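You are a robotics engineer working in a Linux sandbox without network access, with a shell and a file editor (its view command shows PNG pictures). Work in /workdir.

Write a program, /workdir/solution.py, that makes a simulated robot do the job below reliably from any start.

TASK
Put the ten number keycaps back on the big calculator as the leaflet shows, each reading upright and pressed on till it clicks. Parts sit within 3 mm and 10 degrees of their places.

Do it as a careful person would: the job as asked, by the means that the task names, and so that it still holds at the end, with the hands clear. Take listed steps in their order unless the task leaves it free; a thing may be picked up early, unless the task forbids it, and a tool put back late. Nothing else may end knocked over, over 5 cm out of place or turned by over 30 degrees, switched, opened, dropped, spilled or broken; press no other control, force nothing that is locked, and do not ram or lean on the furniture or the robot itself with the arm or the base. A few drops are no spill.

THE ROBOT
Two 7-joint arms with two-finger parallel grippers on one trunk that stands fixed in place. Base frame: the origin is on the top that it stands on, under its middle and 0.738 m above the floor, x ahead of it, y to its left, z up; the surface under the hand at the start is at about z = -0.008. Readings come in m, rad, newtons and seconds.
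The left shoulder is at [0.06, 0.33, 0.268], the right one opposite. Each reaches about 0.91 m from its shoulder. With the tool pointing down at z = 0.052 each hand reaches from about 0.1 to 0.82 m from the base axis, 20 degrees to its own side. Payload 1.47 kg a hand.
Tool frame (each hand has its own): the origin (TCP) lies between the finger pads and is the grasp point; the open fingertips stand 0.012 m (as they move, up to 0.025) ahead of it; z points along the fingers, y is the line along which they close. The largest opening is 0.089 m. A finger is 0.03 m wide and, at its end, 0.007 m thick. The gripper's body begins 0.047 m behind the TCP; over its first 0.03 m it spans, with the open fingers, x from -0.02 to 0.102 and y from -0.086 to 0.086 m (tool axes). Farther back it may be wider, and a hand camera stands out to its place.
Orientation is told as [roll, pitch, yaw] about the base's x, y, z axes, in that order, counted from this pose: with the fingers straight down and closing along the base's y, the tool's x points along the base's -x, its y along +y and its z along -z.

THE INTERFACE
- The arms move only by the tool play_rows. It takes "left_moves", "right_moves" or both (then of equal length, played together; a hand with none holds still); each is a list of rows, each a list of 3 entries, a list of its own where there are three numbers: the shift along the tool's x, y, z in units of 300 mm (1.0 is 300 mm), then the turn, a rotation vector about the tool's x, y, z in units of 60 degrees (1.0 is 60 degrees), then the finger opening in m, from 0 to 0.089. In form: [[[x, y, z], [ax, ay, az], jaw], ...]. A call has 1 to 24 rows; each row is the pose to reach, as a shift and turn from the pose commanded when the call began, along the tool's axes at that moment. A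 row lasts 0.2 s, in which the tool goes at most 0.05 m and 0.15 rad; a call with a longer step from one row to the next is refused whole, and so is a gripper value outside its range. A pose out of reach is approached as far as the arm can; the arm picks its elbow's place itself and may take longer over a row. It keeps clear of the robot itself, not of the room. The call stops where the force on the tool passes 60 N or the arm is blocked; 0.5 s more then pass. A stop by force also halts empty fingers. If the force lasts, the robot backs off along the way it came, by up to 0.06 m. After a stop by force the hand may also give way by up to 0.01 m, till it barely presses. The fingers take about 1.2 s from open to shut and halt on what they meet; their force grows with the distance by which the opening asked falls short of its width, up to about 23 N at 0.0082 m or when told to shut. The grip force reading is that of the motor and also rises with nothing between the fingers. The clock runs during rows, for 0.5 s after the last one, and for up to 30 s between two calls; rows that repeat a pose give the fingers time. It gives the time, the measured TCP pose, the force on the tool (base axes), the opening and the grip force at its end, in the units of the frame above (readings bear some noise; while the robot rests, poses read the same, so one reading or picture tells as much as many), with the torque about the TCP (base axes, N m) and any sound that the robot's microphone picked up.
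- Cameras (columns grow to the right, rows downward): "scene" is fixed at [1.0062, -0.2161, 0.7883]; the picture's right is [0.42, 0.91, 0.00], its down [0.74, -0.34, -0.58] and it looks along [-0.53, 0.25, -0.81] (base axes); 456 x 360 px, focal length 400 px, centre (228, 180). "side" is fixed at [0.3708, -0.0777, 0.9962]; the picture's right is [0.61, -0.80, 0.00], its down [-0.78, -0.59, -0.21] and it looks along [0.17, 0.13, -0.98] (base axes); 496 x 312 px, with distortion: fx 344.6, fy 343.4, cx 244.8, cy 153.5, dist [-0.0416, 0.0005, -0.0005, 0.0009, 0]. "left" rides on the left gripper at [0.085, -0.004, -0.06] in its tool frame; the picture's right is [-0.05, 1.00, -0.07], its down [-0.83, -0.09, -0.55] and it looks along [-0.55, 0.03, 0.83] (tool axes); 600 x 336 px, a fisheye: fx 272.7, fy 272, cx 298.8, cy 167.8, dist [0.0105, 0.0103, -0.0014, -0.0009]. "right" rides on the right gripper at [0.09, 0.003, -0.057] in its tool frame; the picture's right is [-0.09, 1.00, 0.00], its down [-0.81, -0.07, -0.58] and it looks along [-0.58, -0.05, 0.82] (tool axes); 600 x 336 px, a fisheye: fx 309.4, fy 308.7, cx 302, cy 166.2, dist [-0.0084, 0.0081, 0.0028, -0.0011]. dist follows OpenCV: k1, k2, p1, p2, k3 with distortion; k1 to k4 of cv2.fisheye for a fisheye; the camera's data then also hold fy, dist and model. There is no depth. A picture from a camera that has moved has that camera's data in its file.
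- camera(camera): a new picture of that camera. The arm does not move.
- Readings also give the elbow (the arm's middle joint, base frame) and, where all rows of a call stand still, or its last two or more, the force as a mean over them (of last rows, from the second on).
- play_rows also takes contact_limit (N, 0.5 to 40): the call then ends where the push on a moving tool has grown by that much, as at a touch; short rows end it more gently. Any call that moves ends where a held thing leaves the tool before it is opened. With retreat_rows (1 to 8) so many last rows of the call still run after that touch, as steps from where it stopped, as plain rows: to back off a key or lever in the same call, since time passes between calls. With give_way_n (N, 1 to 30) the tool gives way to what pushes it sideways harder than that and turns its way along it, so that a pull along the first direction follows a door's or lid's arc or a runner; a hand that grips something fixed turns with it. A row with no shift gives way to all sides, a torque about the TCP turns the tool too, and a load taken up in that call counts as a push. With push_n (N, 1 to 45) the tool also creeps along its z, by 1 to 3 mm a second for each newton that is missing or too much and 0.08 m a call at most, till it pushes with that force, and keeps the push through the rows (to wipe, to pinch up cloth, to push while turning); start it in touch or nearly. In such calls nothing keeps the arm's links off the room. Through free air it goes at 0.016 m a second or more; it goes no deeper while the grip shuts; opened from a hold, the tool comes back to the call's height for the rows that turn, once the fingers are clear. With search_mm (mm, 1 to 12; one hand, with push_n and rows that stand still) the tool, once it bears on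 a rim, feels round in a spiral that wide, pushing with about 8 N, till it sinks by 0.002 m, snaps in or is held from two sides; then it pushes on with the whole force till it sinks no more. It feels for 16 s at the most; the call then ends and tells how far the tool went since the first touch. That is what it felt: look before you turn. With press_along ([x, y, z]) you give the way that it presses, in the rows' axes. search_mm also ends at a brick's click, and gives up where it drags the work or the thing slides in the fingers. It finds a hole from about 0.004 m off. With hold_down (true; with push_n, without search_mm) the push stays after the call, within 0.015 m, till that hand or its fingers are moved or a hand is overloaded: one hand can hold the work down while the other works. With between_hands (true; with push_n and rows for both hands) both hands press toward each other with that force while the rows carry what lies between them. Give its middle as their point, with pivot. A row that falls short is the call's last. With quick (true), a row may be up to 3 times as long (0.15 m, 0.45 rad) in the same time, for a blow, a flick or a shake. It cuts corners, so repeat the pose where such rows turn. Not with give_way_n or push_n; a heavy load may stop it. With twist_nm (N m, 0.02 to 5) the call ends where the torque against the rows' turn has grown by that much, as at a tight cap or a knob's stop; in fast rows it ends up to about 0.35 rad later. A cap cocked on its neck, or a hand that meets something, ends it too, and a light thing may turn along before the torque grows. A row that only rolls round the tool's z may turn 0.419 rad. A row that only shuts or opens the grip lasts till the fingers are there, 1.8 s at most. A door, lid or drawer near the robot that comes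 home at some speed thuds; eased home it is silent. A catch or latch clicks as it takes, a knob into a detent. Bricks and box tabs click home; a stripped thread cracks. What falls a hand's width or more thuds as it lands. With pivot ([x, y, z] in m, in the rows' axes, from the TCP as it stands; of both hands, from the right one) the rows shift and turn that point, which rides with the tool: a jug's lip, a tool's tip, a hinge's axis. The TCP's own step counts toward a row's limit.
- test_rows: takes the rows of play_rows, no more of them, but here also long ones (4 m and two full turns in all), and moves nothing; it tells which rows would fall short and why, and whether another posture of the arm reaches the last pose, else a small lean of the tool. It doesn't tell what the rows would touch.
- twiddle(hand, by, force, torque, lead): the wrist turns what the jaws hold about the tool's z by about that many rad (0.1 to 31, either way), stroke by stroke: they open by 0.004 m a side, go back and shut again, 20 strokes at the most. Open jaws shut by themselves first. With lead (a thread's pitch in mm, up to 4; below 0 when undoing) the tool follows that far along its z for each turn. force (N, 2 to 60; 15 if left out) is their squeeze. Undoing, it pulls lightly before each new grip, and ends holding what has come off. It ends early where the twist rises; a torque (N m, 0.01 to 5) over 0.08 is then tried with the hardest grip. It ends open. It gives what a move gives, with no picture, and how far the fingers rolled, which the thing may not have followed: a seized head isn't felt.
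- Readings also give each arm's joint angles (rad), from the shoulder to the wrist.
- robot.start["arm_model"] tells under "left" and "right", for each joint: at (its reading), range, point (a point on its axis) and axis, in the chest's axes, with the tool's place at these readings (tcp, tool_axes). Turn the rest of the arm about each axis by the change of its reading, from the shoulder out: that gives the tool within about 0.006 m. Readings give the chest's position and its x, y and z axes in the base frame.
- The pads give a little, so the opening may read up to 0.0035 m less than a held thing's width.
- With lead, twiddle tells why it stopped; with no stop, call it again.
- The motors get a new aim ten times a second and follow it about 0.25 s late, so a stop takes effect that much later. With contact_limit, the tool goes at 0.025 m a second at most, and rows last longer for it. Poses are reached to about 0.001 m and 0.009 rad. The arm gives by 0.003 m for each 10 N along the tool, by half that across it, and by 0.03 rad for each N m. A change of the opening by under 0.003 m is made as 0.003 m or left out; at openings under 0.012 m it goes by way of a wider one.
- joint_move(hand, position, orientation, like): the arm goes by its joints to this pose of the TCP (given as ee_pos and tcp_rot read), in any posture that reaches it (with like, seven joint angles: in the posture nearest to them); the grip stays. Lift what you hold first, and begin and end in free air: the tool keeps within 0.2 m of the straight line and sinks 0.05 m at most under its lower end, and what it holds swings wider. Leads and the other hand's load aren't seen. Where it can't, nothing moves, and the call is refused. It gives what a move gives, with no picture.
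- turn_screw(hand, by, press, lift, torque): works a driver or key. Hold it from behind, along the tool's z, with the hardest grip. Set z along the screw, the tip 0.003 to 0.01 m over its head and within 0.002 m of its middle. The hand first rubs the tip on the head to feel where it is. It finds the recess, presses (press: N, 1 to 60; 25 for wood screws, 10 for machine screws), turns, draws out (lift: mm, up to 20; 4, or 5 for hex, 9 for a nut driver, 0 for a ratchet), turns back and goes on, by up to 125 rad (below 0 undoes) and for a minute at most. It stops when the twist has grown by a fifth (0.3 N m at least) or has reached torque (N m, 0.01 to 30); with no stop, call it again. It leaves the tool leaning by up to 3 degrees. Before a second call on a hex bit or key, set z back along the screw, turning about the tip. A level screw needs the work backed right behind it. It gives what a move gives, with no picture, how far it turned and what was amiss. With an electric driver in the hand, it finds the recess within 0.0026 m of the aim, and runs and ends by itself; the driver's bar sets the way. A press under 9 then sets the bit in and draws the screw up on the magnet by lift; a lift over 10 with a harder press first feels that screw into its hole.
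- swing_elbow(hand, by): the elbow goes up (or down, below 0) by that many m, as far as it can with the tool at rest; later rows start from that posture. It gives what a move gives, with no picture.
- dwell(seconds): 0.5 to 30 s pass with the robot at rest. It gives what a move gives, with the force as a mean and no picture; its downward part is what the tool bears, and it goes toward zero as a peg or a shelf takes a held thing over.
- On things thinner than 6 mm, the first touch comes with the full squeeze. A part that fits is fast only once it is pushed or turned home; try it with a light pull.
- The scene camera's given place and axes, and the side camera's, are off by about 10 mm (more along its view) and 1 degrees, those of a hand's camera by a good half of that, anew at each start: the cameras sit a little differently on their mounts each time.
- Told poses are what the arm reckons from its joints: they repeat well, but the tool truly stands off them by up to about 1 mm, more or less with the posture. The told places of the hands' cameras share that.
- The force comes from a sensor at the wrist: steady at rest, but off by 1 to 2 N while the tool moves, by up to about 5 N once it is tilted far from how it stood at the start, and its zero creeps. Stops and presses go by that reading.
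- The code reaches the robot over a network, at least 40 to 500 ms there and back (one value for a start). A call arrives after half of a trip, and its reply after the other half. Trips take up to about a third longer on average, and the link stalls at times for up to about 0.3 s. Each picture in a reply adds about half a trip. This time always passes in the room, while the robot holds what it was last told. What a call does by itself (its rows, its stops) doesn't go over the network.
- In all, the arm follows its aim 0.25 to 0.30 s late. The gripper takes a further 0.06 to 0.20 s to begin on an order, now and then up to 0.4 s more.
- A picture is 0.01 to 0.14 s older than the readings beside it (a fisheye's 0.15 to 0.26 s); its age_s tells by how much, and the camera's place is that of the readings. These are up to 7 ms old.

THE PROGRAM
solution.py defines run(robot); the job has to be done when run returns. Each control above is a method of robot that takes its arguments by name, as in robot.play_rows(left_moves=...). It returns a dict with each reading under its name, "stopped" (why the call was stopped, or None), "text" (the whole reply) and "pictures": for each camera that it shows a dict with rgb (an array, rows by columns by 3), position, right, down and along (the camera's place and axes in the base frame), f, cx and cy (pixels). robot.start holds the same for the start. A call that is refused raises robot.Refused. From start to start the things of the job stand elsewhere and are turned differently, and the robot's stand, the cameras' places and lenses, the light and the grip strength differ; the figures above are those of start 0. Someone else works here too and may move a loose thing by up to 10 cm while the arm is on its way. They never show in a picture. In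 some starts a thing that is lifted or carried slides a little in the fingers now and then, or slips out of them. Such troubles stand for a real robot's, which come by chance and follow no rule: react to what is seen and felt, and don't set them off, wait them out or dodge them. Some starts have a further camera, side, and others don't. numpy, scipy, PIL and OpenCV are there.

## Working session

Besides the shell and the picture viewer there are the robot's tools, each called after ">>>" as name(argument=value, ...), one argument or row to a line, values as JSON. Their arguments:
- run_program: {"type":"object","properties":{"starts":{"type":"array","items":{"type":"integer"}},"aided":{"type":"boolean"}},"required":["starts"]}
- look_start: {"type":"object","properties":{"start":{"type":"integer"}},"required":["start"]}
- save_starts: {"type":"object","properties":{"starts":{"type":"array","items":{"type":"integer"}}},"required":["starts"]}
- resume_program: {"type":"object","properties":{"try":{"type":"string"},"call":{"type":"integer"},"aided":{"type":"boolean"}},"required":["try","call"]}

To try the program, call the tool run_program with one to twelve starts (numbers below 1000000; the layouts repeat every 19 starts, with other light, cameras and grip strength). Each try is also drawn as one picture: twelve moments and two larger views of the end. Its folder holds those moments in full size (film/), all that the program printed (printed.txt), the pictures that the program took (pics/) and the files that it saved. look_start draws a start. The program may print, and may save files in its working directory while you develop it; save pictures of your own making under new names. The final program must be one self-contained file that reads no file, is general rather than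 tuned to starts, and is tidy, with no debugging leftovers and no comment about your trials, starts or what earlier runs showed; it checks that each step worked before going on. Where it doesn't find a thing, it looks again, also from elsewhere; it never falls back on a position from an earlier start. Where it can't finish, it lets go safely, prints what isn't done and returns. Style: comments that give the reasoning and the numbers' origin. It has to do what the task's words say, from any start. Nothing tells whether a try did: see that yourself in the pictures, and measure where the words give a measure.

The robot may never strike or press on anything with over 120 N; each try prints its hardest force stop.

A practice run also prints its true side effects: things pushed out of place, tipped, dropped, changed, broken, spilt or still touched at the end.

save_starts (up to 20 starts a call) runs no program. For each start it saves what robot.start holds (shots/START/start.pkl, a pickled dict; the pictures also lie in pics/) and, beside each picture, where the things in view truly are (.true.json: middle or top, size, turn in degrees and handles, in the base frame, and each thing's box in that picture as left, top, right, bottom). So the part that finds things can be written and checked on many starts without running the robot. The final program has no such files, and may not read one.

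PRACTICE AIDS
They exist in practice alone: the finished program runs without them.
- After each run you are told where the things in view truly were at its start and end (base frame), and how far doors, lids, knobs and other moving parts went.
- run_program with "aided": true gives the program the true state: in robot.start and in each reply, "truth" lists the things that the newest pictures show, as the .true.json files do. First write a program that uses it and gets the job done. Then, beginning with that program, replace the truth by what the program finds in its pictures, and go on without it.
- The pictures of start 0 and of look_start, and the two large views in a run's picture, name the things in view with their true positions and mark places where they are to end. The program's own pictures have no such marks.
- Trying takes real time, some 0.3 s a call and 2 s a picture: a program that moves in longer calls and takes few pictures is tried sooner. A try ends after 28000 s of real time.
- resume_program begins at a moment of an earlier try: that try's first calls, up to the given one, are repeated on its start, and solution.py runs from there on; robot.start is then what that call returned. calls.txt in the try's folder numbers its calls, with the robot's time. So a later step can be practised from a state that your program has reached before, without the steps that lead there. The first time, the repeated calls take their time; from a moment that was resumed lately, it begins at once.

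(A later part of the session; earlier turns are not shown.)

```bash
cd /workdir && cat src/b_arm.py src/h_plan.py
```

```text
# ---------------------------------------------------------------- arms

class Link:
    """The robot, with its newest readings and the sounds heard so far."""

    def __init__(self, robot):
        self.robot, self.readings, self.heard = robot, dict(robot.start), []

    def call(self, control, **arguments):
        reply = getattr(self.robot, control)(**arguments)
        self.readings.update(reply)
        if reply.get("heard"):
            self.heard.append(str(reply["heard"]))
        return reply


class Arm:
    """Kinematics and basic moves of one arm."""

    def __init__(self, link, side):
        self.link, self.side = link, side
        self.mirror = 1 if side == "left" else -1
        start = link.robot.start
        model = start["arm_model"][side]
        chest = pose(np.array(start["chest axes"]).T, start["chest position"])
        self.zero, self.limits = np.array(model["at"]), np.array(model["range"])
        # The elbow is straight at 0.4 rad, and the robot won't stretch it quite that far.
        self.limits[3, 0] = 0.72
        self.pivots = apply(chest, model["point"])
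        self.axes = unit(np.array(model["axis"]) @ chest[:3, :3].T)
        self.zero_tool = chest @ pose(np.array(model["tool_axes"]).T, model["tcp"])
        self.shoulder = self.pivots[0]
        self.aim, self.jaw = self.tool, self.opening        # what it was last told
        self.table = None                                   # the table's height as it feels it
        self.camera_error = np.zeros(6)
        self.mount = np.linalg.inv(self.tool) @ View(start["pictures"][side]).told
        self.parked = False

    def reading(self, name):
        return np.array(self.link.readings[f"{self.side}_{name}"], float)

    @property
    def tool(self):
        return pose(turn("xyz", self.reading("tcp_rot")) @ FINGERS_DOWN, self.reading("ee_pos"))

    @property
    def opening(self):
        return float(self.reading("grip_width"))

    @property
    def joints(self):
        return self.reading("joint angles")

    @property
    def force(self):
        return self.reading("ft_force")

    def forward(self, q):
        """Tool poses, joint points and joint axes for rows of joint angles."""
        R, t = np.tile(np.eye(3), (len(q), 1, 1)), np.zeros((len(q), 3))
        points, axes = [], []
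        for j in range(7):
            points.append(R @ self.pivots[j] + t)
            axes.append(R @ self.axes[j])
            R = R @ Rotation.from_rotvec(np.outer(q[:, j] - self.zero[j], self.axes[j])).as_matrix()
            t = points[-1] - R @ self.pivots[j]
        T = np.tile(np.eye(4), (len(q), 1, 1))
        T[:, :3, :3], T[:, :3, 3] = R, t
        return T @ self.zero_tool, np.stack(points, 1), np.stack(axes, 1)

    def solve(self, poses, q):
        """Joint angles for the poses by damped least squares from q, and each one's cost:
        infinite if it misses; high near a joint's end, stretched out, folded up, reaching
        across, or near the robot's own columns."""
        poses, q = np.asarray(poses), np.array(q, float)
        for _ in range(25):
            T, points, axes = self.forward(q)
            twist = poses[:, :3, :3] @ T[:, :3, :3].transpose(0, 2, 1)
            # A radian counts as much as 0.2 m, about the length of the hand.
            miss = np.c_[poses[:, :3, 3] - T[:, :3, 3],
                         0.2 * Rotation.from_matrix(twist).as_rotvec()]
            J = np.concatenate([np.cross(axes, T[:, None, :3, 3] - points), 0.2 * axes], 2)
            normal = J.transpose(0, 2, 1) @ J + 1e-4 * np.eye(6)
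            step = (J @ np.linalg.solve(normal, miss[..., None]))[..., 0]
            q += step / np.maximum(1, np.abs(step).max(1, keepdims=True) / 0.4)
            q[:, :6] = np.clip(q[:, :6], self.limits[:6, 0] + 0.04, self.limits[:6, 1] - 0.04)
        q[:, 6] = wrapped(q[:, 6])
        room = np.minimum(q - self.limits[:, 0], self.limits[:, 1] - q)
        cost = (4 * np.maximum(0, [0.7, 0.7, 0.7, 0.4, 0.7, 0.7, 0.7] - room) ** 2).sum(1)
        cost += np.maximum(0, 1.4 - q[:, 3]) + 10 * np.maximum(0, -self.mirror * T[:, 1, 3] - 0.05)
        cost += 25 * np.maximum(0, q[:, 3] - 3.04)
        cost += 100 * np.maximum(0, 0.03 - self.room_to_columns(T, points))
        cost[(np.linalg.norm(miss, axis=1) > 0.001) | (room[:, 6] < 0.1)] = np.inf
        return q, cost

    @staticmethod
    def limb_points(points):
        """Points along the middle of the forearm and the wrist, from the joints' points."""
        forearm = [points[:, 3] + f * (points[:, 5] - points[:, 3]) for f in np.linspace(0, 1, 7)]
        return np.stack(forearm + [points[:, 6]], 1)

    def room_on_way(self, start, goal, boxes):
        """Least gap to the boxes while all joints turn evenly from one posture to another."""
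        T, points, _ = self.forward(np.linspace(start, goal, 60))
        # Forearm and wrist are about 0.1 m thick.
        return min(clearance(placed(T, hand_points(self.opening)), boxes).min(),
                   clearance(self.limb_points(points), boxes, 0.11).min() - 0.05)

    def room_to_columns(self, T, points):
        """Rough gap between the arm and the middle pole or the two shoulder columns."""
        hand = np.concatenate([placed(T, BODY_POINTS), placed(T, np.zeros((1, 3)))], 1)[..., :2]
        limbs = self.limb_points(points)[..., :2]
        own, other = self.shoulder[:2], self.shoulder[:2] * [1, -1]

        def gap(parts, column):
            return np.linalg.norm(parts - column, axis=2).min(1)

        return np.min([gap(limbs, POLE) - 0.09, gap(limbs, other) - 0.17, gap(hand, POLE) - 0.035,
                       gap(hand, other) - 0.11, gap(hand, own) - 0.055], axis=0)

    def postures(self, poses):
        """For each pose the best posture and its cost, with the elbow upright or leaning."""
        poses = np.asarray(poses)
        out = poses[:, :3, 3] - 0.2 * poses[:, :3, 2] - self.shoulder
        facing = -self.mirror * np.arctan2(out[:, 1], out[:, 0])
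        kinds = np.array([[0, 0.2, 0, 2.0, 0, 0.9, 0], [-0.7, 0.4, 0.9, 2.0, 0, 0.9, 0],
                          [0.7, 0.4, -0.9, 2.0, 0, 0.9, 0]])
        seeds = np.tile(kinds, (len(poses), 1))
        seeds[:, 0] += np.repeat(facing, len(kinds))
        goals = np.repeat(poses, len(kinds), 0)
        T, _, axes = self.forward(seeds)
        seeds[:, 6] = np.arctan2((np.cross(T[:, :3, 0], goals[:, :3, 0]) * axes[:, 6]).sum(1),
                                 (T[:, :3, 0] * goals[:, :3, 0]).sum(1))
        q, cost = self.solve(goals, seeds)
        cost = cost.reshape(-1, len(kinds)) + [0, 0.4, 0.4]
        return q[cost.argmin(1) + np.arange(0, len(q), len(kinds))], cost.min(1)

    def jump(self, T, q):
        """Go to a pose by the joints.  False if the robot finds no way there."""
        angles = Rotation.from_matrix(T[:3, :3] @ FINGERS_DOWN).as_euler("xyz")
        try:
            self.link.call("joint_move", hand=self.side, position=T[:3, 3].tolist(),
                           orientation=angles.tolist(), like=list(map(float, q)))
        except self.link.robot.Refused:
            return False
        self.parked = False
        self.aim = T if self.is_at(T) else self.tool
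        return self.is_at(T)

    def is_at(self, T):
        off = difference(self.tool, T)
        return np.linalg.norm(off[:3]) < 0.004 and np.linalg.norm(off[3:]) < 0.04

    def play(self, poses, **options):
        """One row for each pose.  True if nothing stopped the arm."""
        moves = [difference(self.aim, T) for T in poses]
        rows = [[(m[:3] / 0.3).tolist(), (m[3:] / (np.pi / 3)).tolist(), float(self.jaw)]
                for m in moves]
        reply = self.link.call("play_rows", **{f"{self.side}_moves": rows}, **options)
        arrived = not reply["stopped"] and "out of reach" not in reply["text"]
        self.aim = poses[-1] if arrived else self.tool
        return arrived

    def follow(self, path, step=0.04, **options):
        """Move through the poses in straight rows.  True if nothing stopped the arm."""
        fine = [self.aim]
        for goal in path:
            fine += between(fine[-1], goal, step)
        # Twenty rows turn by less than half a turn, so their rotation vectors don't wrap.
        for k in range(1, len(fine), 20):
            if not self.play(fine[k:k + 20], **options):
                return False
            # Rows count from the robot's own aim, about which the readings scatter by half a
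            # millimetre.  Heeding each in part keeps track of it and averages that out.
            self.aim = nudged(self.aim, 0.4 * difference(self.aim, self.tool))
        return True

    def shift(self, by, **options):
        return self.follow([shifted(self.aim, by)], **options)

    def touch(self, by, force=3.0):
        """Creep along `by` until the push has grown by `force`.  True if it met something."""
        self.shift(by, step=0.0015, contact_limit=force)
        return self.has_touched()

    def has_touched(self):
        return "force" in str(self.link.readings["stopped"])

    def push_down(self, step, limit, rest, done):
        """Push harder step by step until done() or the force is `limit` over that at `rest`,
        then ease off.  A millimetre adds about 2.2 N.  The arm also bends sideways under load,
        which jams a cap, so the aim gives way to side forces by 0.3 mm a newton."""
        for _ in range(int(limit / 1500 / step) + 2):
            force = self.force - rest
            if done() or force[2] > limit:
                break
            down = min(step, 0.001 + (limit - force[2]) / 2200)
            if not self.play([shifted(self.aim, np.r_[0.0003 * force[:2], -down])] * 3):
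                break
        self.play([pose(self.aim[:3, :3], self.tool[:3, 3] + 0.001 * UP)] * 2)

    def set_jaw(self, opening):
        self.jaw = opening
        self.play([self.aim] * 3)

    def look(self):
        # A fisheye picture is up to 0.26 s old, so the arm has to have been still that long.
        self.link.call("dwell", seconds=0.5)
        return View(self.link.robot.camera(camera=self.side)["pictures"][self.side], self)


# ---------------------------------------------------------------- choosing a grasp

# `grasp` is the tool's pose in the cap's axes and `goal` its pose when it lets go.  `kind`
# names similar plans, so that those that went wrong are not chosen again at once.
Plan = namedtuple("Plan", "cost kind arm grasp opening q_pick goal q_goal to_stem")

# The fingers must reach the cap's upright skirt, 5.4 mm under its top, or it creeps out.  If
# they reach over 10.8 mm down, their steps land on the neighbouring keys.
GRASP_DEPTH = 0.009
HOVER = np.array([0, 0, -0.04, 0, 0, 0])
CAP_INSIDE = grid(*[np.linspace(-0.93, 0.93, 9) * half for half in CAP_HALF])
CAP_EDGES = edges_of(CAP_CORNERS, 0.0007)[:, 0]
NOTCH = np.pi / 12          # the steps in which the hand's lean is chosen


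def grasp_of(side, pitch, slide, reach):
    """Closing across the cap's y (even sides) or x, leaning by the pitch, with the fingers
    slid along their width and their tips `reach` past the cap's middle."""
    return pose(pointing_down(side * np.pi / 2, pitch)) @ pose(position=(slide, 0, reach - TIP))


def tightness(room):
    """The cost of a gap; things are located to about a millimetre."""
    return np.where(room < -0.0005, np.inf, 6 * np.exp(-np.maximum(room, -0.001) / 0.0012))


def rate_hold(grasps, scale):
    """The cost of how little of the cap, and of its skirt, lies between the pads."""
    inside = placed(np.linalg.inv(grasps), CAP_INSIDE * scale)
    covered = (np.abs(inside[..., 0]) < 0.014) & (inside[..., 2] < TIP)
    skirt = covered[:, CAP_INSIDE[:, 2] < SKIRT - CAP_HALF[2]].mean(1)
    return np.where(covered.mean(1) < 0.2, np.inf, 7 * np.exp(-skirt / 0.12))


def rate_room(desk, cap, grasps):
    """For each grasp the cost of the room that the fingers have, and the opening to use."""
    x, y, z = np.moveaxis(placed(np.linalg.inv(grasps), CAP_EDGES * desk.scale), -1, 0)
    widths = 2 * (np.abs(y) * (np.abs(x) < 0.016) * (z < TIP + 0.001)).max(1)
    obstacles, poses = desk.obstacles(without=cap), cap.pose @ grasps

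    def room(openings, backs=(0,), boxes=obstacles):
        gaps = []
        for side in (1, -1):
            finger = np.vstack([finger_points(0.02, side) - [0, 0, back] for back in backs])
            points = placed(poses, finger[finger[:, 2] > -0.02])
            points += side * (openings[:, None, None] - 0.02) / 2 * poses[:, None, :3, 1]
            gaps.append(clearance(points, boxes, 0.008))
        return np.minimum(*gaps)

    openings = np.array([np.maximum(OPEN, widths + 0.009), widths + 0.007, widths + 0.003])
    # No key may lie between the pads, or they take hold of the calculator if the cap gives way.
    shut = np.min([room(widths)] + [room(share * widths, boxes=desk.key_boxes())
                                    for share in (0.4, 0.75)], axis=0)
    costs = np.array([tightness(np.minimum(shut, room(opening, [0, 0.007, 0.016]))) + extra
                      for opening, extra in zip(openings, (0, 0.3, 2.5))])
    return np.c_[costs.min(0), np.choose(costs.argmin(0), openings)]


def rate_poses(desk, arm, poses):
    """Postures for hovering over these tool poses, and the cost of that and of going down."""
    hovers = np.array([nudged(T, HOVER) for T in poses])
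    q, cost = arm.postures(hovers)
    cost = np.maximum(cost, arm.solve(poses, q)[1])
    body = np.concatenate([placed(poses, BODY_POINTS)]
                          + [placed(hovers, BODY_POINTS) + UP * up for up in (0, 0.04)], 1)
    return q, cost + tightness(clearance(body, desk.obstacles(), 0.03) / 4 - 0.001)


def plans_to_stem(desk, arms, cap):
    """Ways to take an upright cap straight to its stem."""
    reach = GRASP_DEPTH - CAP_HALF[2]
    choices = grid(range(4), steps(0.006, 0.003))
    grasps = np.array([grasp_of(side, 0, slide, reach) for side, slide in choices])
    costs, openings = rate_room(desk, cap, grasps).T
    costs += rate_hold(grasps, desk.scale)
    goals = desk.seat(cap.digit) @ grasps
    column, row = PLACES[cap.digit]
    for arm in arms:
        q_pick, pick_costs = rate_poses(desk, arm, cap.pose @ grasps)
        q_goal, goal_costs = rate_poses(desk, arm, goals)
        for i, (side, slide) in enumerate(choices):
            # The fingers had better go down beside other caps than beside working keys.
            beside = [(column + k, row) if side % 2 else (column, row + k) for k in (1, -1)]
            cost = (costs[i] + pick_costs[i] + goal_costs[i] + (slide / 0.005) ** 2
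                    + 0.8 * any(key in FIXED_KEYS for key in beside)
                    + 0.2 * np.abs(q_goal[i] - q_pick[i]).max())
            yield Plan(cost, (arm.side, side), arm, grasps[i], openings[i], q_pick[i], goals[i],
                       q_goal[i], True)


def free_spot(desk, arms, cap):
    """A point nearby with flat floor all round it, in easy reach and far from tall things."""
    points = cap.centre + grid(steps(0.3, 0.012), steps(0.3, 0.012), [0])
    points[:, 2] = [desk.floor_at(point) for point in points]
    ring = np.array([(r * np.cos(a), r * np.sin(a), 0.002) for r, a
                     in grid(np.arange(0.002, 0.04, 0.004), np.arange(10) * np.pi / 5)])
    cost = 10 * np.linalg.norm(points - cap.centre, axis=1)
    boxes = desk.obstacles(without=cap)
    cost += 20 * in_batches(lambda some: clearance(some[:, None] + ring, boxes, 0.001) < 0, points)
    cost += 20 * (points[:, 2] > desk.table + 0.01)
    tall = desk.robot_boxes() + desk.leaflet_boxes()
    cost -= 30 * clearance(points[:, None] + UP * 0.06, tall, 0.13)
    out = np.array([np.linalg.norm((points - arm.shoulder)[:, :2], axis=1) for arm in arms])
    cost += 40 * np.maximum(0, np.abs(out.min(0) - 0.43) - 0.2)
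    # Bare table is only sure to be there close to the things that stand on it.
    from_things = np.minimum(np.linalg.norm(points - cap.centre, axis=1),
                             np.linalg.norm(points - desk.keypad[:3, 3], axis=1) - 0.12)
    cost += (points[:, 2] == desk.table) * np.where(from_things < 0.07, 1, 20)
    return points[cost.argmin()]


def square_grasps(cap):
    """Grasps across two sides of the cap, leaning any way: their kinds, poses and costs."""
    choices = grid(range(4), np.arange(-11, 13), steps(0.016, 0.004),
                   [-0.005, -0.0025, 0, 0.002, 0.004, 0.007])
    grasps = np.array([grasp_of(side, NOTCH * lean, *shift) for side, lean, *shift in choices])
    holds = in_batches(lambda some: rate_hold(some, cap.scale), grasps)
    return choices[:, :2], grasps, holds + 30 * np.abs(choices[:, 2])


def rough_grasps(cap):
    """The same for grasps from above on whatever part of a wedged cap sticks out."""
    found = []
    for kind in grid(range(24), [-2, 0, 2], [-2, 0, 2]):
        R = cap.pose[:3, :3].T @ turn("ZYX", NOTCH * kind) @ FINGERS_DOWN
        points = CAP_EDGES * cap.scale @ R
        for slide in steps(0.012, 0.006):
            _, y, z = points[np.abs(points[:, 0] - slide) < 0.014].T
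            for tip in z.min() + np.array([0.004, 0.006, 0.009, 0.012, 0.015]):
                middle = (y[z < tip].min() + y[z < tip].max()) / 2
                # It is squeezed out if it widens at the fingertips, and twists unless its
                # faces are parallel to the pads.
                widening = (np.ptp(y[z < tip + 0.001]) - np.ptp(y[z < tip - 0.002])) / 0.003
                cost = 5 + 8 * widening + 15 * (1 - np.abs(R[:, 1]).max())
                found.append((kind, pose(R, R @ [slide, middle, tip - TIP]), cost))
    return map(np.array, zip(*found))


def plans_to_floor(desk, arms, cap, kinds, grasps, costs):
    """Ways to lay a cap down in the open, face up or at least nearer to it.  The hand leans
    one way to take it and another way to lay it down, which turns it by the difference."""
    usable = ((cap.pose @ grasps)[:, 2, 2] < -0.45) & np.isfinite(costs)
    kinds, grasps = kinds[usable], grasps[usable]
    room_costs, openings = in_batches(lambda some: rate_room(desk, cap, some), grasps).T
    costs = costs[usable] + room_costs
    corners = placed(np.linalg.inv(grasps), CAP_CORNERS * desk.scale)
    fingers = finger_points(0.02, 1)

    # For each tilt at which the cap may be let go, in notches, the cost of the work then left.
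    # It topples onto its bottom from up to 56 degrees, and onto a side from 34 either way.
    left_to_do = {0: 4, 1: 5, 2: 6.5, 3: 8.5, 5: 12, 6: 11, 7: 12, 8: 14, 11: 19, 12: 18}
    spot, yaws = free_spot(desk, arms, cap), np.arange(12) * np.pi / 6
    if np.linalg.norm((spot - cap.centre)[:2]) < 0.03 and not cap.is_upright:
        # It lies in the open already, so only turning it over is of any use.
        tilt = np.arccos(np.clip(cap.pose[2, 2], -1, 1)) / NOTCH
        left_to_do = {end: cost for end, cost in left_to_do.items() if end < max(1, tilt - 2.5)}
    best = {}
    for lean in range(-4, 5):
        up = pointing_down(0, NOTCH * lean)[2]
        tilts = np.arccos(np.clip(grasps[:, 2, :3] @ up, -1, 1)) / NOTCH
        # A finger's corner may reach the floor first; the cap then drops the rest.
        drop = np.maximum(0, (corners @ up).min(1) - (fingers @ up).min())
        for i in np.flatnonzero(np.isfinite(costs) & (drop < 0.008)):
            cost = costs[i] + 500 * drop[i] + left_to_do.get(round(tilts[i]), np.inf)
            key = (*kinds[i], lean)
            if cost < best.get(key, (np.inf,))[0]:
                best[key] = (cost, i, lean, (corners[i] @ up).min() - drop[i])
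    best = sorted(best.values())[:400]
    for arm in arms if best else ():
        layings = {lean: rate_poses(desk, arm, [level(*spot + UP * 0.012, yaw)
                                                @ grasp_of(0, NOTCH * lean, 0, 0) for yaw in yaws])
                   for lean in range(-4, 5)}
        picks = rate_poses(desk, arm, [cap.pose @ grasps[entry[1]] for entry in best])
        for (cost, i, lean, lowest), q_pick, pick_cost in zip(best, *picks):
            q_goal, goal_costs = layings[lean]
            goal_costs = goal_costs + 0.4 * np.abs(q_goal - q_pick).max(1)
            k = goal_costs.argmin()
            R = pointing_down(yaws[k], NOTCH * lean)
            goal = pose(R, spot - np.r_[(R @ corners[i].mean(0))[:2], lowest])
            leaning = 2 + (cap.pose @ grasps[i])[2, 2] + R[2, 2]
            yield Plan(cost + pick_cost + goal_costs[k] + 2 * leaning, (arm.side, *kinds[i]), arm,
                       grasps[i], openings[i], q_pick, goal, q_goal[k], False)


def choose_plan(desk, arms, cap, tried):
    """The cheapest plan, or None.  Each sort is only worked out if it could be the cheapest."""
    def price(plan):
        return plan.cost + 3 * tried[plan.kind] + 0.7 * tried[plan.arm.side, plan.to_stem]

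    plans = []
    if cap.is_upright and cap.digit is not None:
        plans += plans_to_stem(desk, arms, cap)
    for least, grasps in ((4.5, square_grasps), (14, rough_grasps)):
        if min(map(price, plans), default=np.inf) > least:
            plans += plans_to_floor(desk, arms, cap, *grasps(cap))
    return min((plan for plan in plans if np.isfinite(plan.cost)), key=price, default=None)
```

```bash
cd /workdir && cat src/f_desk.py src/d_keypad.py
```

```text
# ---------------------------------------------------------------- the desk

BOARD = pose(turn("x", LEAFLET_SLOPE))      # from the middle of the leaflet's foot
BOARD_CORNERS = apply(BOARD, block([-LEAFLET_WIDTH / 2, 0, -0.0005],
                                   [LEAFLET_WIDTH / 2, LEAFLET_HEIGHT, 0]))


def find_leaflet(views, keypad):
    """The pose of the leaflet's stand somewhere behind the calculator, or None."""
    marks = edges_of(BOARD_CORNERS, 0.04)
    poses = [keypad @ level(x, y, 0, yaw) for x, y, yaw
             in grid(steps(0.3, 0.02), np.arange(0.08, 0.35, 0.02), steps(0.6, 0.12))]
    poses = narrow(views, marks, poses, np.array([0.002, 0.002, 0, 0, 0, 0.01]),
                   [(1, 10, 500), (15, 5, 50), (40, 3, 10), (60, 1.5, 1)])
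    # One edge alone could be a panel's on the page: both sides and the foot must be seen.
    x, _, z = marks[:, 0].T
    sides = (x < x.min() + 1e-4, x > x.max() - 1e-4, z < 1e-3)
    support = [[edge_support([view], marks[side], poses, 4) for view in views] for side in sides]
    return poses[0] if np.max(support, 1).min() > 0.35 else None


class Desk:
    """What is known of the things on the table."""

    def __init__(self, arms):
        self.feet = [level(*arm.shoulder[:2], 0, 0) for arm in arms]
        self.table, self.scale = -0.005, 1.0        # until they are measured
        self.keypad = self.leaflet = None
        self.in_doubt = False                       # something is not where it was mapped
        self.trays, self.caps, self.filled = [], [], []

    def seat(self, digit):
        """The pose of a cap that is clicked home."""
        centre = key_centre(*PLACES[digit]) + UP * (KEY_TOP - CAP_HALF[2])
        return self.keypad @ pose(position=self.scale * centre)

    def keypad_box(self, low, high, key=(0, 0)):
        low, high = (self.scale * (key_centre(*key) + corner) for corner in (low, high))
        return box(self.keypad, low, high)

    def case_box(self, height=PLATE_TOP, margin=0.0):
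        x = BODY_X + margin
        return self.keypad_box([-x, BODY_FRONT - margin, 0], [x, BODY_BACK + margin, height])

    def cap_boxes(self, without=None):
        half = CAP_HALF * self.scale
        return [box(cap.pose, -half, half) for cap in self.caps if cap is not without]

    def key_boxes(self, keys=None):
        keys = FIXED_KEYS + [PLACES[digit] for digit in self.filled] if keys is None else keys
        x, y, _ = CAP_HALF
        return [self.keypad_box([-x, -y, PLATE_TOP], [x, y, KEY_TOP], key) for key in keys]

    def display_boxes(self):
        """The display's sloping face, and the case under its rear half."""
        run, rise = BODY_BACK - DISPLAY_FRONT, DISPLAY_HIGH - DISPLAY_LOW
        face = self.keypad @ pose(turn("x", np.arctan2(rise, run)),
                                  self.scale * np.array([0, DISPLAY_FRONT, DISPLAY_LOW]))
        x, y = self.scale * BODY_X, self.scale * np.hypot(run, rise)
        return [box(face, [-x, 0, -0.008], [x, y, 0.001]),
                self.keypad_box([-BODY_X, DISPLAY_FRONT + run / 2, 0],
                                [BODY_X, BODY_BACK, DISPLAY_LOW + rise / 2])]

    def robot_boxes(self):
        """The arms' columns with flange, plate and plugs, and the mast's foot and bracket."""
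        mast = level(*POLE, 0, 0)
        boxes = [box(mast, [-0.055, -0.055, -0.01], [0.055, 0.055, 0.08], is_round=True),
                 box(mast, [-0.09, -0.035, 0.075], [0.09, 0.035, 0.13])]
        for foot in self.feet:
            boxes += [box(foot, [-0.05, -0.05, 0], [0.05, 0.05, 0.15], is_round=True),
                      box(foot, [-0.066, -0.066, 0], [0.066, 0.066, 0.015], is_round=True),
                      box(foot, [-0.074, -0.074, -0.02], [0.074, 0.074, 0.001]),
                      box(foot, [-0.095, -0.04, 0], [0, 0.04, 0.06])]
        return boxes

    def tall_boxes(self):
        """What may hide the table from a camera.  The shoulders stand out over the columns."""
        shoulders = [box(foot, [-0.09, -0.09, 0.16], [0.09, 0.09, 0.34]) for foot in self.feet]
        return self.robot_boxes() + shoulders + self.leaflet_boxes() + self.display_boxes()

    def leaflet_boxes(self):
        """The page, and in steps the stand behind it, which is 0.2 m deep."""
        x, board = LEAFLET_WIDTH / 2 + 0.01, self.leaflet @ BOARD
        stand = [box(self.leaflet, [-x, 0.005 + z / np.tan(LEAFLET_SLOPE), 0], [x, 0.2, z])
                 for z in (0.06, 0.13, 0.22)]
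        return stand + [box(board, [-x, -0.004, -0.03], [x, LEAFLET_HEIGHT + 0.01, 0.005])]

    def obstacles(self, without=None):
        if self.leaflet is None:
            # Nothing on the desk is taller than the leaflet.
            return [box(pose(), [-2, -2, -1], [2, 2, 0.275])]
        boxes = [box(pose(), [-2, -2, -1], [2, 2, self.table]), self.case_box()]
        boxes += self.robot_boxes() + self.leaflet_boxes() + self.display_boxes() + self.key_boxes()
        boxes += [self.keypad_box([-STEM_HALF, -STEM_HALF, 0], [STEM_HALF, STEM_HALF, STEM_TOP], key)
                  for key in PLACES.values()]
        for T, (x, y), floor, rim in self.trays:
            boxes += [box(T, [-x, -y, -0.01], [x, y, floor])]
            for s in (1, -1):
                boxes += [box(T @ level(s * (x - RIM_HALF), 0, 0, 0), [-RIM_HALF, -y, 0], [RIM_HALF, y, rim]),
                          box(T @ level(0, s * (y - RIM_HALF), 0, 0), [-x, -RIM_HALF, 0], [x, RIM_HALF, rim])]
        return boxes + self.cap_boxes(without)

    def floor_at(self, point):
        """Height of what a cap at this point would lie on."""
        x, y, _ = apply(np.linalg.inv(self.keypad), point) / self.scale
        if abs(x) < BODY_X and BODY_FRONT < y < BODY_BACK:
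            return self.table + self.scale * np.interp(y, [DISPLAY_FRONT, BODY_BACK],
                                                       [DISPLAY_LOW, DISPLAY_HIGH])
        for T, half, floor, _ in self.trays:
            if (np.abs(apply(np.linalg.inv(T), point)[:2]) < half).all():
                return self.table + floor
        return self.table

    def update_trays(self, views):
        """Trays are the large patches whose colour is not the table's."""
        step, rim = 0.002, 0.012
        xs = steps(0.7, step)
        points = plane(self.keypad, xs, xs, rim)
        votes = np.zeros(points.shape[:2])
        for view in views:
            hidden = view.hidden_by(self.tall_boxes() + [self.case_box(KEY_TOP, 0.002)])
            pixels = view.project(points)
            shows = read(view.valid * ~hidden, pixels, cv2.BORDER_CONSTANT) > 0.99
            # Steep views count most: in them a rim hides none of the table.
            weight = shows * unit(view.camera[:3, 3] - points)[..., 2] ** 8
            logs = np.log(read(view.rgb, pixels) + 10)
            hue = logs[..., ::2] - logs[..., 1:2]
            green = hue[(weight > 0.1) & (hue.max(-1) < -0.1)]
            if len(green):
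                votes += weight * np.sign((hue - np.median(green, 0)).max(-1) - 0.28)
        mask = cv2.morphologyEx(np.uint8(votes > 0.003), cv2.MORPH_CLOSE, disc(3))
        mask = cv2.morphologyEx(np.uint8(ndimage.binary_fill_holes(mask)), cv2.MORPH_OPEN, disc(21))
        for outline in cv2.findContours(mask, cv2.RETR_EXTERNAL, cv2.CHAIN_APPROX_NONE)[0]:
            middle, size, angle = cv2.minAreaRect(outline)
            half = np.array(size) * step / 2
            # A tray that is seen whole is about 0.26 m long and 0.88 times as wide.
            if (0.11 < half.max() < 0.15 and 0.84 < half.min() / half.max() < 0.92
                    and cv2.contourArea(outline) > 0.8 * np.prod(size)):
                T = self.keypad @ level(*(xs[0] + np.array(middle) * step), 0, np.radians(angle))
                self.trays = [tray for tray in self.trays
                              if np.linalg.norm((tray[0] - T)[:2, 3]) > 0.18]
                self.trays.append((T, half, TRAY_FLOOR * 2 * half.max(), TRAY_RIM * 2 * half.max()))

    def pale_spots(self, view):
        """Cap-sized pale spots beside the calculator that no known cap accounts for, as
        (paleness, point).  Known caps that should show but don't are forgotten."""
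        step = 0.0015
        xs = steps(min(0.5, 1.3 * (view.camera[2, 3] - self.table)), step)
        below = level(*view.camera[:2, 3], self.table + 0.013, 0)
        points = plane(below, xs, xs)
        pixels = view.project(points)
        pale = read(view.rgb, pixels).min(2)

        def unhidden(boxes):
            return read(view.valid * ~view.hidden_by(boxes), pixels, cv2.BORDER_CONSTANT) > 0.99

        # The table ends just behind the robot.
        shows = unhidden(self.tall_boxes() + [self.case_box()] + self.key_boxes())
        shows &= points[..., 0] > -0.02
        if not shows.any():
            return []
        ground = cv2.medianBlur(np.uint8(np.where(shows, pale, np.median(pale[shows]))), 41)

        def standing_out(mask):
            # Closing wipes out the digits, opening rims, gleams and other thin things.
            body = cv2.morphologyEx(cv2.morphologyEx(pale * mask, cv2.MORPH_CLOSE, disc(7)),
                                    cv2.MORPH_OPEN, disc(7)) - ground
            return body, cv2.GaussianBlur(np.float32(body / (ground + 60.0)), (0, 0), 4)

        _, contrast = standing_out(shows)
        for cap in [cap for cap in self.caps if cap.last_view < view.number]:
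            near = np.linalg.norm(points - cap.centre, axis=-1) < 0.018
            if near.sum() > 250 and shows[near].all() and contrast[near].max() < 0.15:
                self.caps.remove(cap)
        body, contrast = standing_out(shows & unhidden(self.cap_boxes()))
        spots = []
        for y, x in np.argwhere((contrast == cv2.dilate(contrast, disc(15))) & (contrast > 0.25)):
            ray = view.camera[:3, 3] - points[y, x]
            lift = self.floor_at(points[y, x]) + 0.011 - points[y, x, 2]
            spots.append((body[y, x] * unit(ray)[2], points[y, x] + ray * lift / ray[2]))
        return spots

    def changed_spots(self, view, old_view, old_keypad):
        """Where the calculator looks different from how it looked from the same place before,
        the clearest first.  A cap on it has too nearly its colour to be found otherwise."""
        xs, ys = steps(BODY_X + 0.01, 0.001), np.arange(BODY_FRONT - 0.01, BODY_BACK, 0.001)
        points, old_points = (plane(scaled(T, self.scale), xs, ys, KEY_TOP)
                              for T in (self.keypad, old_keypad))
        (new, shows), (old, showed) = view.sample(points), old_view.sample(old_points)
        known = view.hidden_by(self.key_boxes([PLACES[d] for d in self.filled]) + self.cap_boxes())
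        shows &= showed & (read(np.float32(known), view.project(points)) < 0.01)
        new, old = np.sqrt(new.min(2) + 16), np.sqrt(old.min(2) + 16)
        new *= np.median(old / new)
        # What lies within the old picture's range 2 mm round is no change.
        change = np.maximum(new - cv2.dilate(old, disc(5)), cv2.erode(old, disc(5)) - new)
        share = cv2.GaussianBlur(np.float32(np.clip(change - 0.7, 0, 1) * shows), (0, 0), 6)
        peaks = np.argwhere((share == cv2.dilate(share, disc(31))) & (share > 0.05))
        return [points[y, x] for y, x in sorted(peaks, key=lambda at: -share[tuple(at)])]


# ---------------------------------------------------------------- the calculator

def key_centre(column, row):
    return np.r_[KEY_PITCH * [column, row], 0]


def scaled(T, scale):
    return T @ np.diag([scale, scale, scale, 1])


def keypad_features(colours, step):
    """Brightness and redness of a view from above, without anything broader than a key."""
    red, green, blue = np.moveaxis(np.sqrt(colours), -1, 0)
    features = np.dstack([(red + green + blue) / 3, 1.5 * np.maximum(0, red - green)])
    return features - cv2.GaussianBlur(features, (0, 0), 0.014 / step)


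def match_keypad(view, guess, reach, angles, step, scales=(1.0,), filled=()):
    """Best match of a drawing of the keypad near a guessed pose: (score, pose with scale)."""
    xs, ys = np.arange(-BODY_X, BODY_X, step), np.arange(BODY_FRONT, DISPLAY_FRONT, step)
    cream, black, grey, red = (200, 190, 170), (35, 35, 35), (110, 110, 110), (230, 110, 100)
    keys = dict.fromkeys(FIXED_KEYS, grey) | dict.fromkeys([(-2, 1), (-2, 0)], red)
    keys |= dict.fromkeys([(0, -2), (1, -2)] + [PLACES[digit] for digit in filled], cream)
    patches = [((PLATE_LOW + PLATE_HIGH) / 2, (PLATE_HIGH - PLATE_LOW) / 2, black)]
    patches += [(key_centre(*key), [STEM_HALF] * 2, cream) for key in PLACES.values()]
    patches += [(key_centre(*key), CAP_HALF, colour) for key, colour in keys.items()]
    drawing = np.full((len(ys), len(xs), 3), cream, np.float32)
    for middle, half, colour in patches:
        x, y = (np.clip((half[k] - np.abs(a - middle[k])) / step + 0.5, 0, 1)
                for k, a in enumerate((xs, ys)))
        drawing += np.outer(y, x)[..., None] * (colour - drawing)
    drawing = keypad_features(drawing, step)
    n = int(reach / step)
    xs, ys = (a[0] + np.arange(-n, len(a) + n) * step for a in (xs, ys))
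    matches = []
    for angle, scale in itertools.product(angles, scales):
        T = scaled(guess @ level(0, 0, 0, angle), scale)
        colours, shows = view.sample(plane(T, xs, ys, (PLATE_TOP + STEM_TOP) / 2))
        features = keypad_features(colours, step) * shows[..., None]
        # A floor under the picture's energy keeps blank parts from matching by chance.
        energy = cv2.matchTemplate(features ** 2 + 0.1, np.ones_like(drawing), cv2.TM_CCORR)
        score, at = peak(cv2.matchTemplate(features, drawing, cv2.TM_CCORR) / np.sqrt(energy))
        matches.append((score / np.linalg.norm(drawing), T @ level(*at * step, 0, 0)))
    return max(matches, key=lambda match: match[0])


def keypad_marks(filled=()):
    """Edges of the black plate and of the bare stems."""
    stem = block([-STEM_HALF, -STEM_HALF, PLATE_TOP], [STEM_HALF, STEM_HALF, STEM_TOP])
    stems = np.vstack([edges_of(stem + key_centre(*key), 0.0026) for key in PLACES.values()])
    bare = np.repeat([digit not in filled for digit in PLACES], len(stems) // len(PLACES))
    # A stem's foot fades into the plate's shade, so only its top is used.
    return np.vstack([edges_of(block(PLATE_LOW, PLATE_HIGH), 0.005, -1),
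                      stems[bare & (stems[:, 0, 2] > STEM_TOP - 1e-6)]])


def calibrate(arm, views, guess, height_spread):
    """Find how the arm's camera really sits, from views of the keypad from several sides.
    Returns the keypad's pose as this arm reckons it, its scale, and how well all fits."""
    def place(x):
        arm.camera_error = x[5:]
        return scaled(guess @ level(*x[:4]), 1 + x[4])

    def misses(x):
        points = apply(place(x), corners)
        return np.r_[np.ravel([view.project(points) for view in views] - matched) / 3, x / spread]

    # The camera's told place is off by about 5 mm and 0.01 rad.
    x = np.zeros(11)
    spread = np.array([0.02, 0.02, height_spread, 0.1, 0.04] + [0.005] * 3 + [0.01] * 3)
    corners = block(PLATE_LOW, PLATE_HIGH)
    matches = [match_keypad(view, guess, 0.02, steps(0.09, 0.03), 0.003, 1 + steps(0.12, 0.03))[1]
               for view in views]
    matched = np.array([view.project(apply(T, corners)) for view, T in zip(views, matches)])
    x = least_squares(misses, x, x_scale=spread, loss="soft_l1").x
    x, share = fit_edges(views, keypad_marks(), place, x, spread, (7, 5, 4, 3, 2, 2))
    place(x)
    return guess @ level(*x[:4]), 1 + x[4], share
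```

```bash
cd /workdir && cat t16.py; cat t28.py; ls runs | tail -30; grep -n "transfer\|choose_plan" runs/025_start57/trace.txt | grep -n -B3 -A3 "False" | head -60
```

```text
from dev import *
def desk_at(run,k):
    d,arms0,vs=load2(run); p=d['log'][k]
    link=Link(types.SimpleNamespace(start=d['start'])); arms=[Arm(link,s) for s in ('left','right')]; D=Desk(arms); vars(D).update(d['desk']); D.keypad=p['keypad']; D.filled=p['filled']; D.caps=[]
    for T,dg in p['caps']:
        c=Cap.__new__(Cap); c.pose,c.digit,c.scale,c.last_view=T,dg,D.scale,1e9; D.caps.append(c)
    return D,arms,vs
def show(p,c): return p and f"{p.cost:.1f} {p.kind[0]} {[int(k) for k in p.kind[1:]]} {p.to_stem} open{p.opening:.3f} in-tool{np.linalg.inv(p.grasp)[:3,3]} closing{p.grasp[:3,1]} endtilt{np.degrees(np.arccos((p.goal@np.linalg.inv(p.grasp))[2,2])):.0f}"
if __name__=='__main__':
  for run,ks,pt in [('018_start15',(46,49),(.358,-.1135,.028)),('018_start10',(56,59),(.322,-.034,.033)),('018_start11',(71,74),(.296,.096,.032))]:
    D,arms,vs=desk_at(run,ks[1]-1); c=find_any_pose(vs[ks[0]-1:ks[1]],np.array(pt),D.scale,D.key_boxes()+[D.case_box()]); D.caps.append(c)
    print(run,c.centre,c.support,c.merit, 'inside', clearance(apply(c.pose,CAP_EDGES*D.scale),D.obstacles(without=c)))
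    for g in (square_grasps,rough_grasps):
        t=time.time(); ps=sorted(plans_to_floor(D,arms,c,*g(c)),key=lambda p:p.cost); print(g.__name__,round(time.time()-t,1))
        for p in ps[:9:3]: print('  ',show(p,c))
from t16 import *
import re
for f in sorted(glob.glob('runs/02[45]_*/log.pkl')+glob.glob('runs/019_*/log.pkl')):
    run=f.split('/')[1]
    D,arms,vs=desk_at(run,20); A={a.side:a for a in arms}
    from t22 import true_leaflet
    D.leaflet=true_leaflet(vs.d)[0]
    out=[]
    for k,p in enumerate(vs.d['log']):
        a=A[p['side']]; T,pts,_=a.forward(p['q'][None])
        out.append((round(1000*float(clearance(a.limb_points(pts),D.leaflet_boxes(),0.2)[0])),round(1000*float(clearance(placed(T,hand_points(.034)),D.leaflet_boxes(),0.2)[0])),k+1,p['side']))
    print(run,sorted(out)[:3],sorted(out,key=lambda o:o[1])[:2])
019_start46
019_start47
019_start50
019_start53
020_start24
021_start24
022_start35
023_start35
024_start35
024_start37
024_start39
024_start40
024_start41
024_start42
024_start43
024_start44
024_start48
024_start49
024_start51
024_start6
025_start48
025_start54
025_start55
025_start56
025_start57
025_start58
026_start54
027_start54
028_start54
029_start54
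77-327:[ 386    593s v 75]           transfer  -> True right T[547.6  -9.  105.1]y120.0[ 0.5  0.5  0.   1.7 -0.   0.9 -1.5]
78-329:[ 391    601s v 76]           transfer  -> True right T[557.1  -3.7 104.7]y-30.0[0.5 0.6 0.  1.5 0.2 1.1 0.9]
79-331:[ 396    607s v 77]           transfer  -> True right T[542.2 -11.7 104.7]y-120.0[0.5 0.4 0.  2.  0.2 0.6 2.5]
80:339:[ 398    608s v 78]     choose_plan  -> Plan(6.6 right [3, 2] stem=False open27 in-tool[-4.  0. 25.] goal[ 563. -105.   23.] lean30 q7 -1.8>-2.2) 
81-340:[ 401    623s v 78]       transfer  -> True right T[546.3  -0.3  87.4]y136.6[ 0.6  0.6  0.   1.7  0.   0.9 -1.8]
82-351:[ 415    644s v 79]       transfer  -> True right T[ 553.3 -156.2  315.3]y90.0[ 0.   0.1  0.1  1.8  0.6  1.2 -1.7]
83-353:[ 419    651s v 80]         transfer  -> True right T[ 556.6 -147.2   66.5]y90.0[-0.   0.4  0.2  2.1  0.8  0.7 -2. ]
--
86-364:[ 429    667s v 82]       transfer  -> True right T[559.5 -96.4  61.1]y31.0[ 0.4  0.5  0.   1.9 -0.   0.8 -0.1]
87-397:[ 456    702s v 86]     choose_plan  -> Plan(0.5 left [1] stem=True open34 in-tool[-0.  -0.  22.6] goal[524.  13.  41.] lean0 q7 0.1>-0.7) 
88-398:[ 458    707s v 86]       transfer  -> True right T[ 220. -680.  380.]y31.0[-1.1 -0.3 -0.   1.9 -0.   1.5 -1.7]
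89:399:[ 458    707s v 86]       transfer  -> False left T[674.3 196.7  66.6]y-8.9[-1.1 -0.3 -0.   1.9 -0.   1.5 -1.7]
90-403:[ 458    707s v 86]     choose_plan  -> Plan(0.9 left [2] stem=True open26 in-tool[ 0.  -0.  22.6] goal[524.  13.  41.] lean0 q7 1.6>0.9) 
91:404:[ 458    707s v 86]       transfer  -> False left T[674.3 196.7  66.6]y81.1[-1.1 -0.3 -0.   1.9 -0.   1.5 -1.7]
92-408:[ 458    707s v 86]     choose_plan  -> Plan(0.9 left [0] stem=True open26 in-tool[-0.   0.  22.6] goal[524.  13.  41.] lean0 q7 -1.5>-2.2) 
93:409:[ 458    707s v 86]       transfer  -> False left T[674.3 196.7  66.6]y-98.9[-1.1 -0.3 -0.   1.9 -0.   1.5 -1.7]
94:413:[ 458    707s v 86]     choose_plan  -> Plan(4.4 left [1, 0] stem=False open34 in-tool[-0. -0. 23.] goal[687. 209.  26.] lean0 q7 0.1>0.2) 
95:414:[ 458    707s v 86]       transfer  -> False left T[674.3 196.7  66.9]y-8.9[-1.1 -0.3 -0.   1.9 -0.   1.5 -1.7]
96-418:[ 458    707s v 86]     choose_plan  -> Plan(2.8 left [3] stem=True open34 in-tool[ 0.   0.  22.6] goal[524.  13.  41.] lean0 q7 -2.8>2.5) 
97:419:[ 458    707s v 86]       transfer  -> False left T[674.3 196.7  66.6]y171.1[-1.1 -0.3 -0.   1.9 -0.   1.5 -1.7]
98:423:[ 458    707s v 86]     choose_plan  -> Plan(4.8 left [2, 0] stem=False open26 in-tool[ 0. -0. 23.] goal[687. 209.  26.] lean0 q7 1.6>1.8) 
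99:424:[ 458    707s v 86]       transfer  -> False left T[674.3 196.7  66.9]y81.1[-1.1 -0.3 -0.   1.9 -0.   1.5 -1.7]
100:428:[ 458    707s v 86]     choose_plan  -> Plan(4.8 left [0, 0] stem=False open26 in-tool[-0.  0. 23.] goal[687. 209.  26.] lean0 q7 -1.5>-1.4) 
101:429:[ 458    707s v 86]       transfer  -> False left T[674.3 196.7  66.9]y-98.9[-1.1 -0.3 -0.   1.9 -0.   1.5 -1.7]
102-433:[ 458    707s v 86]     choose_plan  -> Plan(0.9 left [2] stem=True open26 in-tool[ 0.  -0.  22.6] goal[524.  13.  41.] lean0 q7 1.6>0.9) 
103:434:[ 458    707s v 86]       transfer  -> False left T[674.3 196.7  66.6]y81.1[-1.1 -0.3 -0.   1.9 -0.   1.5 -1.7]
104:438:[ 458    707s v 86]     choose_plan  -> Plan(5.4 left [1, 1] stem=False open34 in-tool[-4. -0. 23.] goal[685. 209.  26.] lean15 q7 0.1>0.3) 
105-439:[ 460    733s v 86]       transfer  -> True left T[662.  198.6  65.8]y-8.9[ 0.2  0.5  0.   1.9 -0.1  0.5  0.1]
106-450:[ 474    752s v 87]       transfer  -> True left T[634.1 205.2 313.9]y-0.0[ 0.3 -0.  -0.1  2.  -0.2  0.6  0.4]
107-452:[ 478    760s v 88]         transfer  -> True left T[640.6 208.1  68.9]y-0.0[ 0.5  0.5 -0.4  2.2 -0.4 -0.1  0.6]
108-455:[ 483    767s v 89]           transfer  -> True left T[682.1 206.5  83.9]y-0.0[ 0.2  0.7 -0.   1.5  0.   1.   0.2]
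109:462:[ 485    768s v 90]     choose_plan  -> Plan(5.4 left [0, 1] stem=False open34 in-tool[-4.  0. 23.] goal[687. 222.  26.] lean15 q7 -1.7>-1.7) 
110-463:[ 488    777s v 90]       transfer  -> True left T[687.1 220.7  65.5]y-91.2[ 0.   0.7  0.1  1.5  0.3  0.9 -1.7]
111-474:[ 502    797s v 91]       transfer  -> True left T[656.5 263.8 313.9]y-60.0[-0.2  0.2  0.1  1.7  0.6  1.  -1.3]
112-476:[ 506    805s v 92]         transfer  -> True left T[664.3 257.9  68.9]y-60.0[-0.2  0.6  0.3  1.9  0.8  0.5 -1.7]
--
127-561:[ 595    964s v104]           transfer  -> True right T[492.3 -15.4 105.1]y90.0[ 0.6  0.4  0.   1.9 -0.   0.8 -0.9]
128-563:[ 600    972s v105]           transfer  -> True right T[503.2 -15.6 104.7]y-60.0[0.5 0.4 0.1 1.9 0.3 0.9 1.4]
129-565:[ 605    981s v106]           transfer  -> True right T[483.4  -9.6 104.7]y180.0[ 0.8  0.3 -0.1  2.2 -0.3  0.5 -2.2]
130:573:[ 607    982s v107]     choose_plan  -> Plan(12.1 right [7, 0, 0] stem=False open34 in-tool[-12.   -0.1  29.7] goal[372.  22.  36.] lean30 q7 1.9>2.2) 
131-574:[ 610    999s v107]       transfer  -> True right T[498.8 -16.1  92.4]y-75.0[ 0.6  0.4 -0.   1.9  0.   0.8  1.9]
132-585:[ 624   1019s v108]       transfer  -> True right T[330.3  49.8 315.3]y-30.0[ 1.1 -0.   0.1  1.9 -0.6  1.4  1.9]
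133-587:[ 628   1026s v109]         transfer  -> True right T[333.4  47.7  70.2]y-30.0[ 1.3  0.3 -0.1  2.2 -0.7  0.9  2.2]
134-590:[ 633   1032s v110]           transfer  -> True right T[369.6  27.   88.1]y-30.0[ 0.8  0.2  0.   2.2 -0.   0.7  1.4]
135-597:[ 635   1033s v111]     choose_plan  -> Plan(2.1 right [3] stem=True open34 in-tool[ 0.   0.  22.6] goal[498.   4.  41.] lean0 q7 1.5>-1.2) 
136-598:[ 638   1039s v111]       transfer  -> True right T[375.   19.9  65.6]y-35.5[ 0.8  0.3  0.   2.2 -0.   0.7  1.5]
137:630:[ 665   1076s v115]     choose_plan  -> Plan(6.9 left [1, 2] stem=False open34 in-tool[-8. -0. 23.] goal[684. 235.  27.] lean30 q7 -0.8>-1.6) 
138-631:[ 667   1082s v115]       transfer  -> True right T[ 220. -680.  380.]y31.0[-1.1 -0.3 -0.   1.9 -0.   1.5 -1.7]
139-632:[ 669   1094s v115]       transfer  -> True left T[810.9 186.7  63.2]y-39.4[ 0.   1.   0.2  1.3  0.3  0.5 -0.8]
140-643:[ 683   1113s v116]       transfer  -> True left T[658.2 271.7 313.9]y-60.0[-0.2  0.2  0.1  1.7  0.6  1.1 -1.4]
--
147-677:[ 722   1176s v122]         transfer  -> True right T[555.6 -53.3  87.2]y90.0[ 0.1  0.4  0.2  2.   0.8  0.7 -1.8]
148-680:[ 727   1182s v123]           transfer  -> True right T[555.6 -10.6 105.1]y90.0[ 0.5  0.5  0.   1.7 -0.   0.9 -1. ]
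149-687:[ 732   1190s v124]       transfer  -> True right T[557.8  -4.2  88.8]y-71.8[ 0.6  0.6 -0.   1.7  0.   0.9  1.8]
150:705:[ 742   1203s v125]     choose_plan  -> Plan(9.9 left [0, 3] stem=False open34 in-tool[-8.   0.  24.9] goal[682. 210.  31.] lean30 q7 -0.1>-0.8) 
151-706:[ 744   1210s v125]       transfer  -> True right T[ 220. -680.  380.]y31.0[-1.1 -0.3 -0.   1.9 -0.   1.5 -1.7]
152-707:[ 746   1223s v125]       transfer  -> True left T[807.    8.6  51.2]y-26.4[ 0.4  1.1  0.1  1.2  0.1  0.  -0.2]
153-718:[ 761   1248s v126]       transfer  -> True left T[642.5 229.4 313.9]y-30.0[ 0.   0.   0.1  2.   0.4  0.6 -0.7]
--
161-755:[ 805   1319s v133]           transfer  -> True right T[511.3 -40.2 105.1]y90.0[ 0.5  0.4  0.1  1.9 -0.   0.8 -1. ]
```

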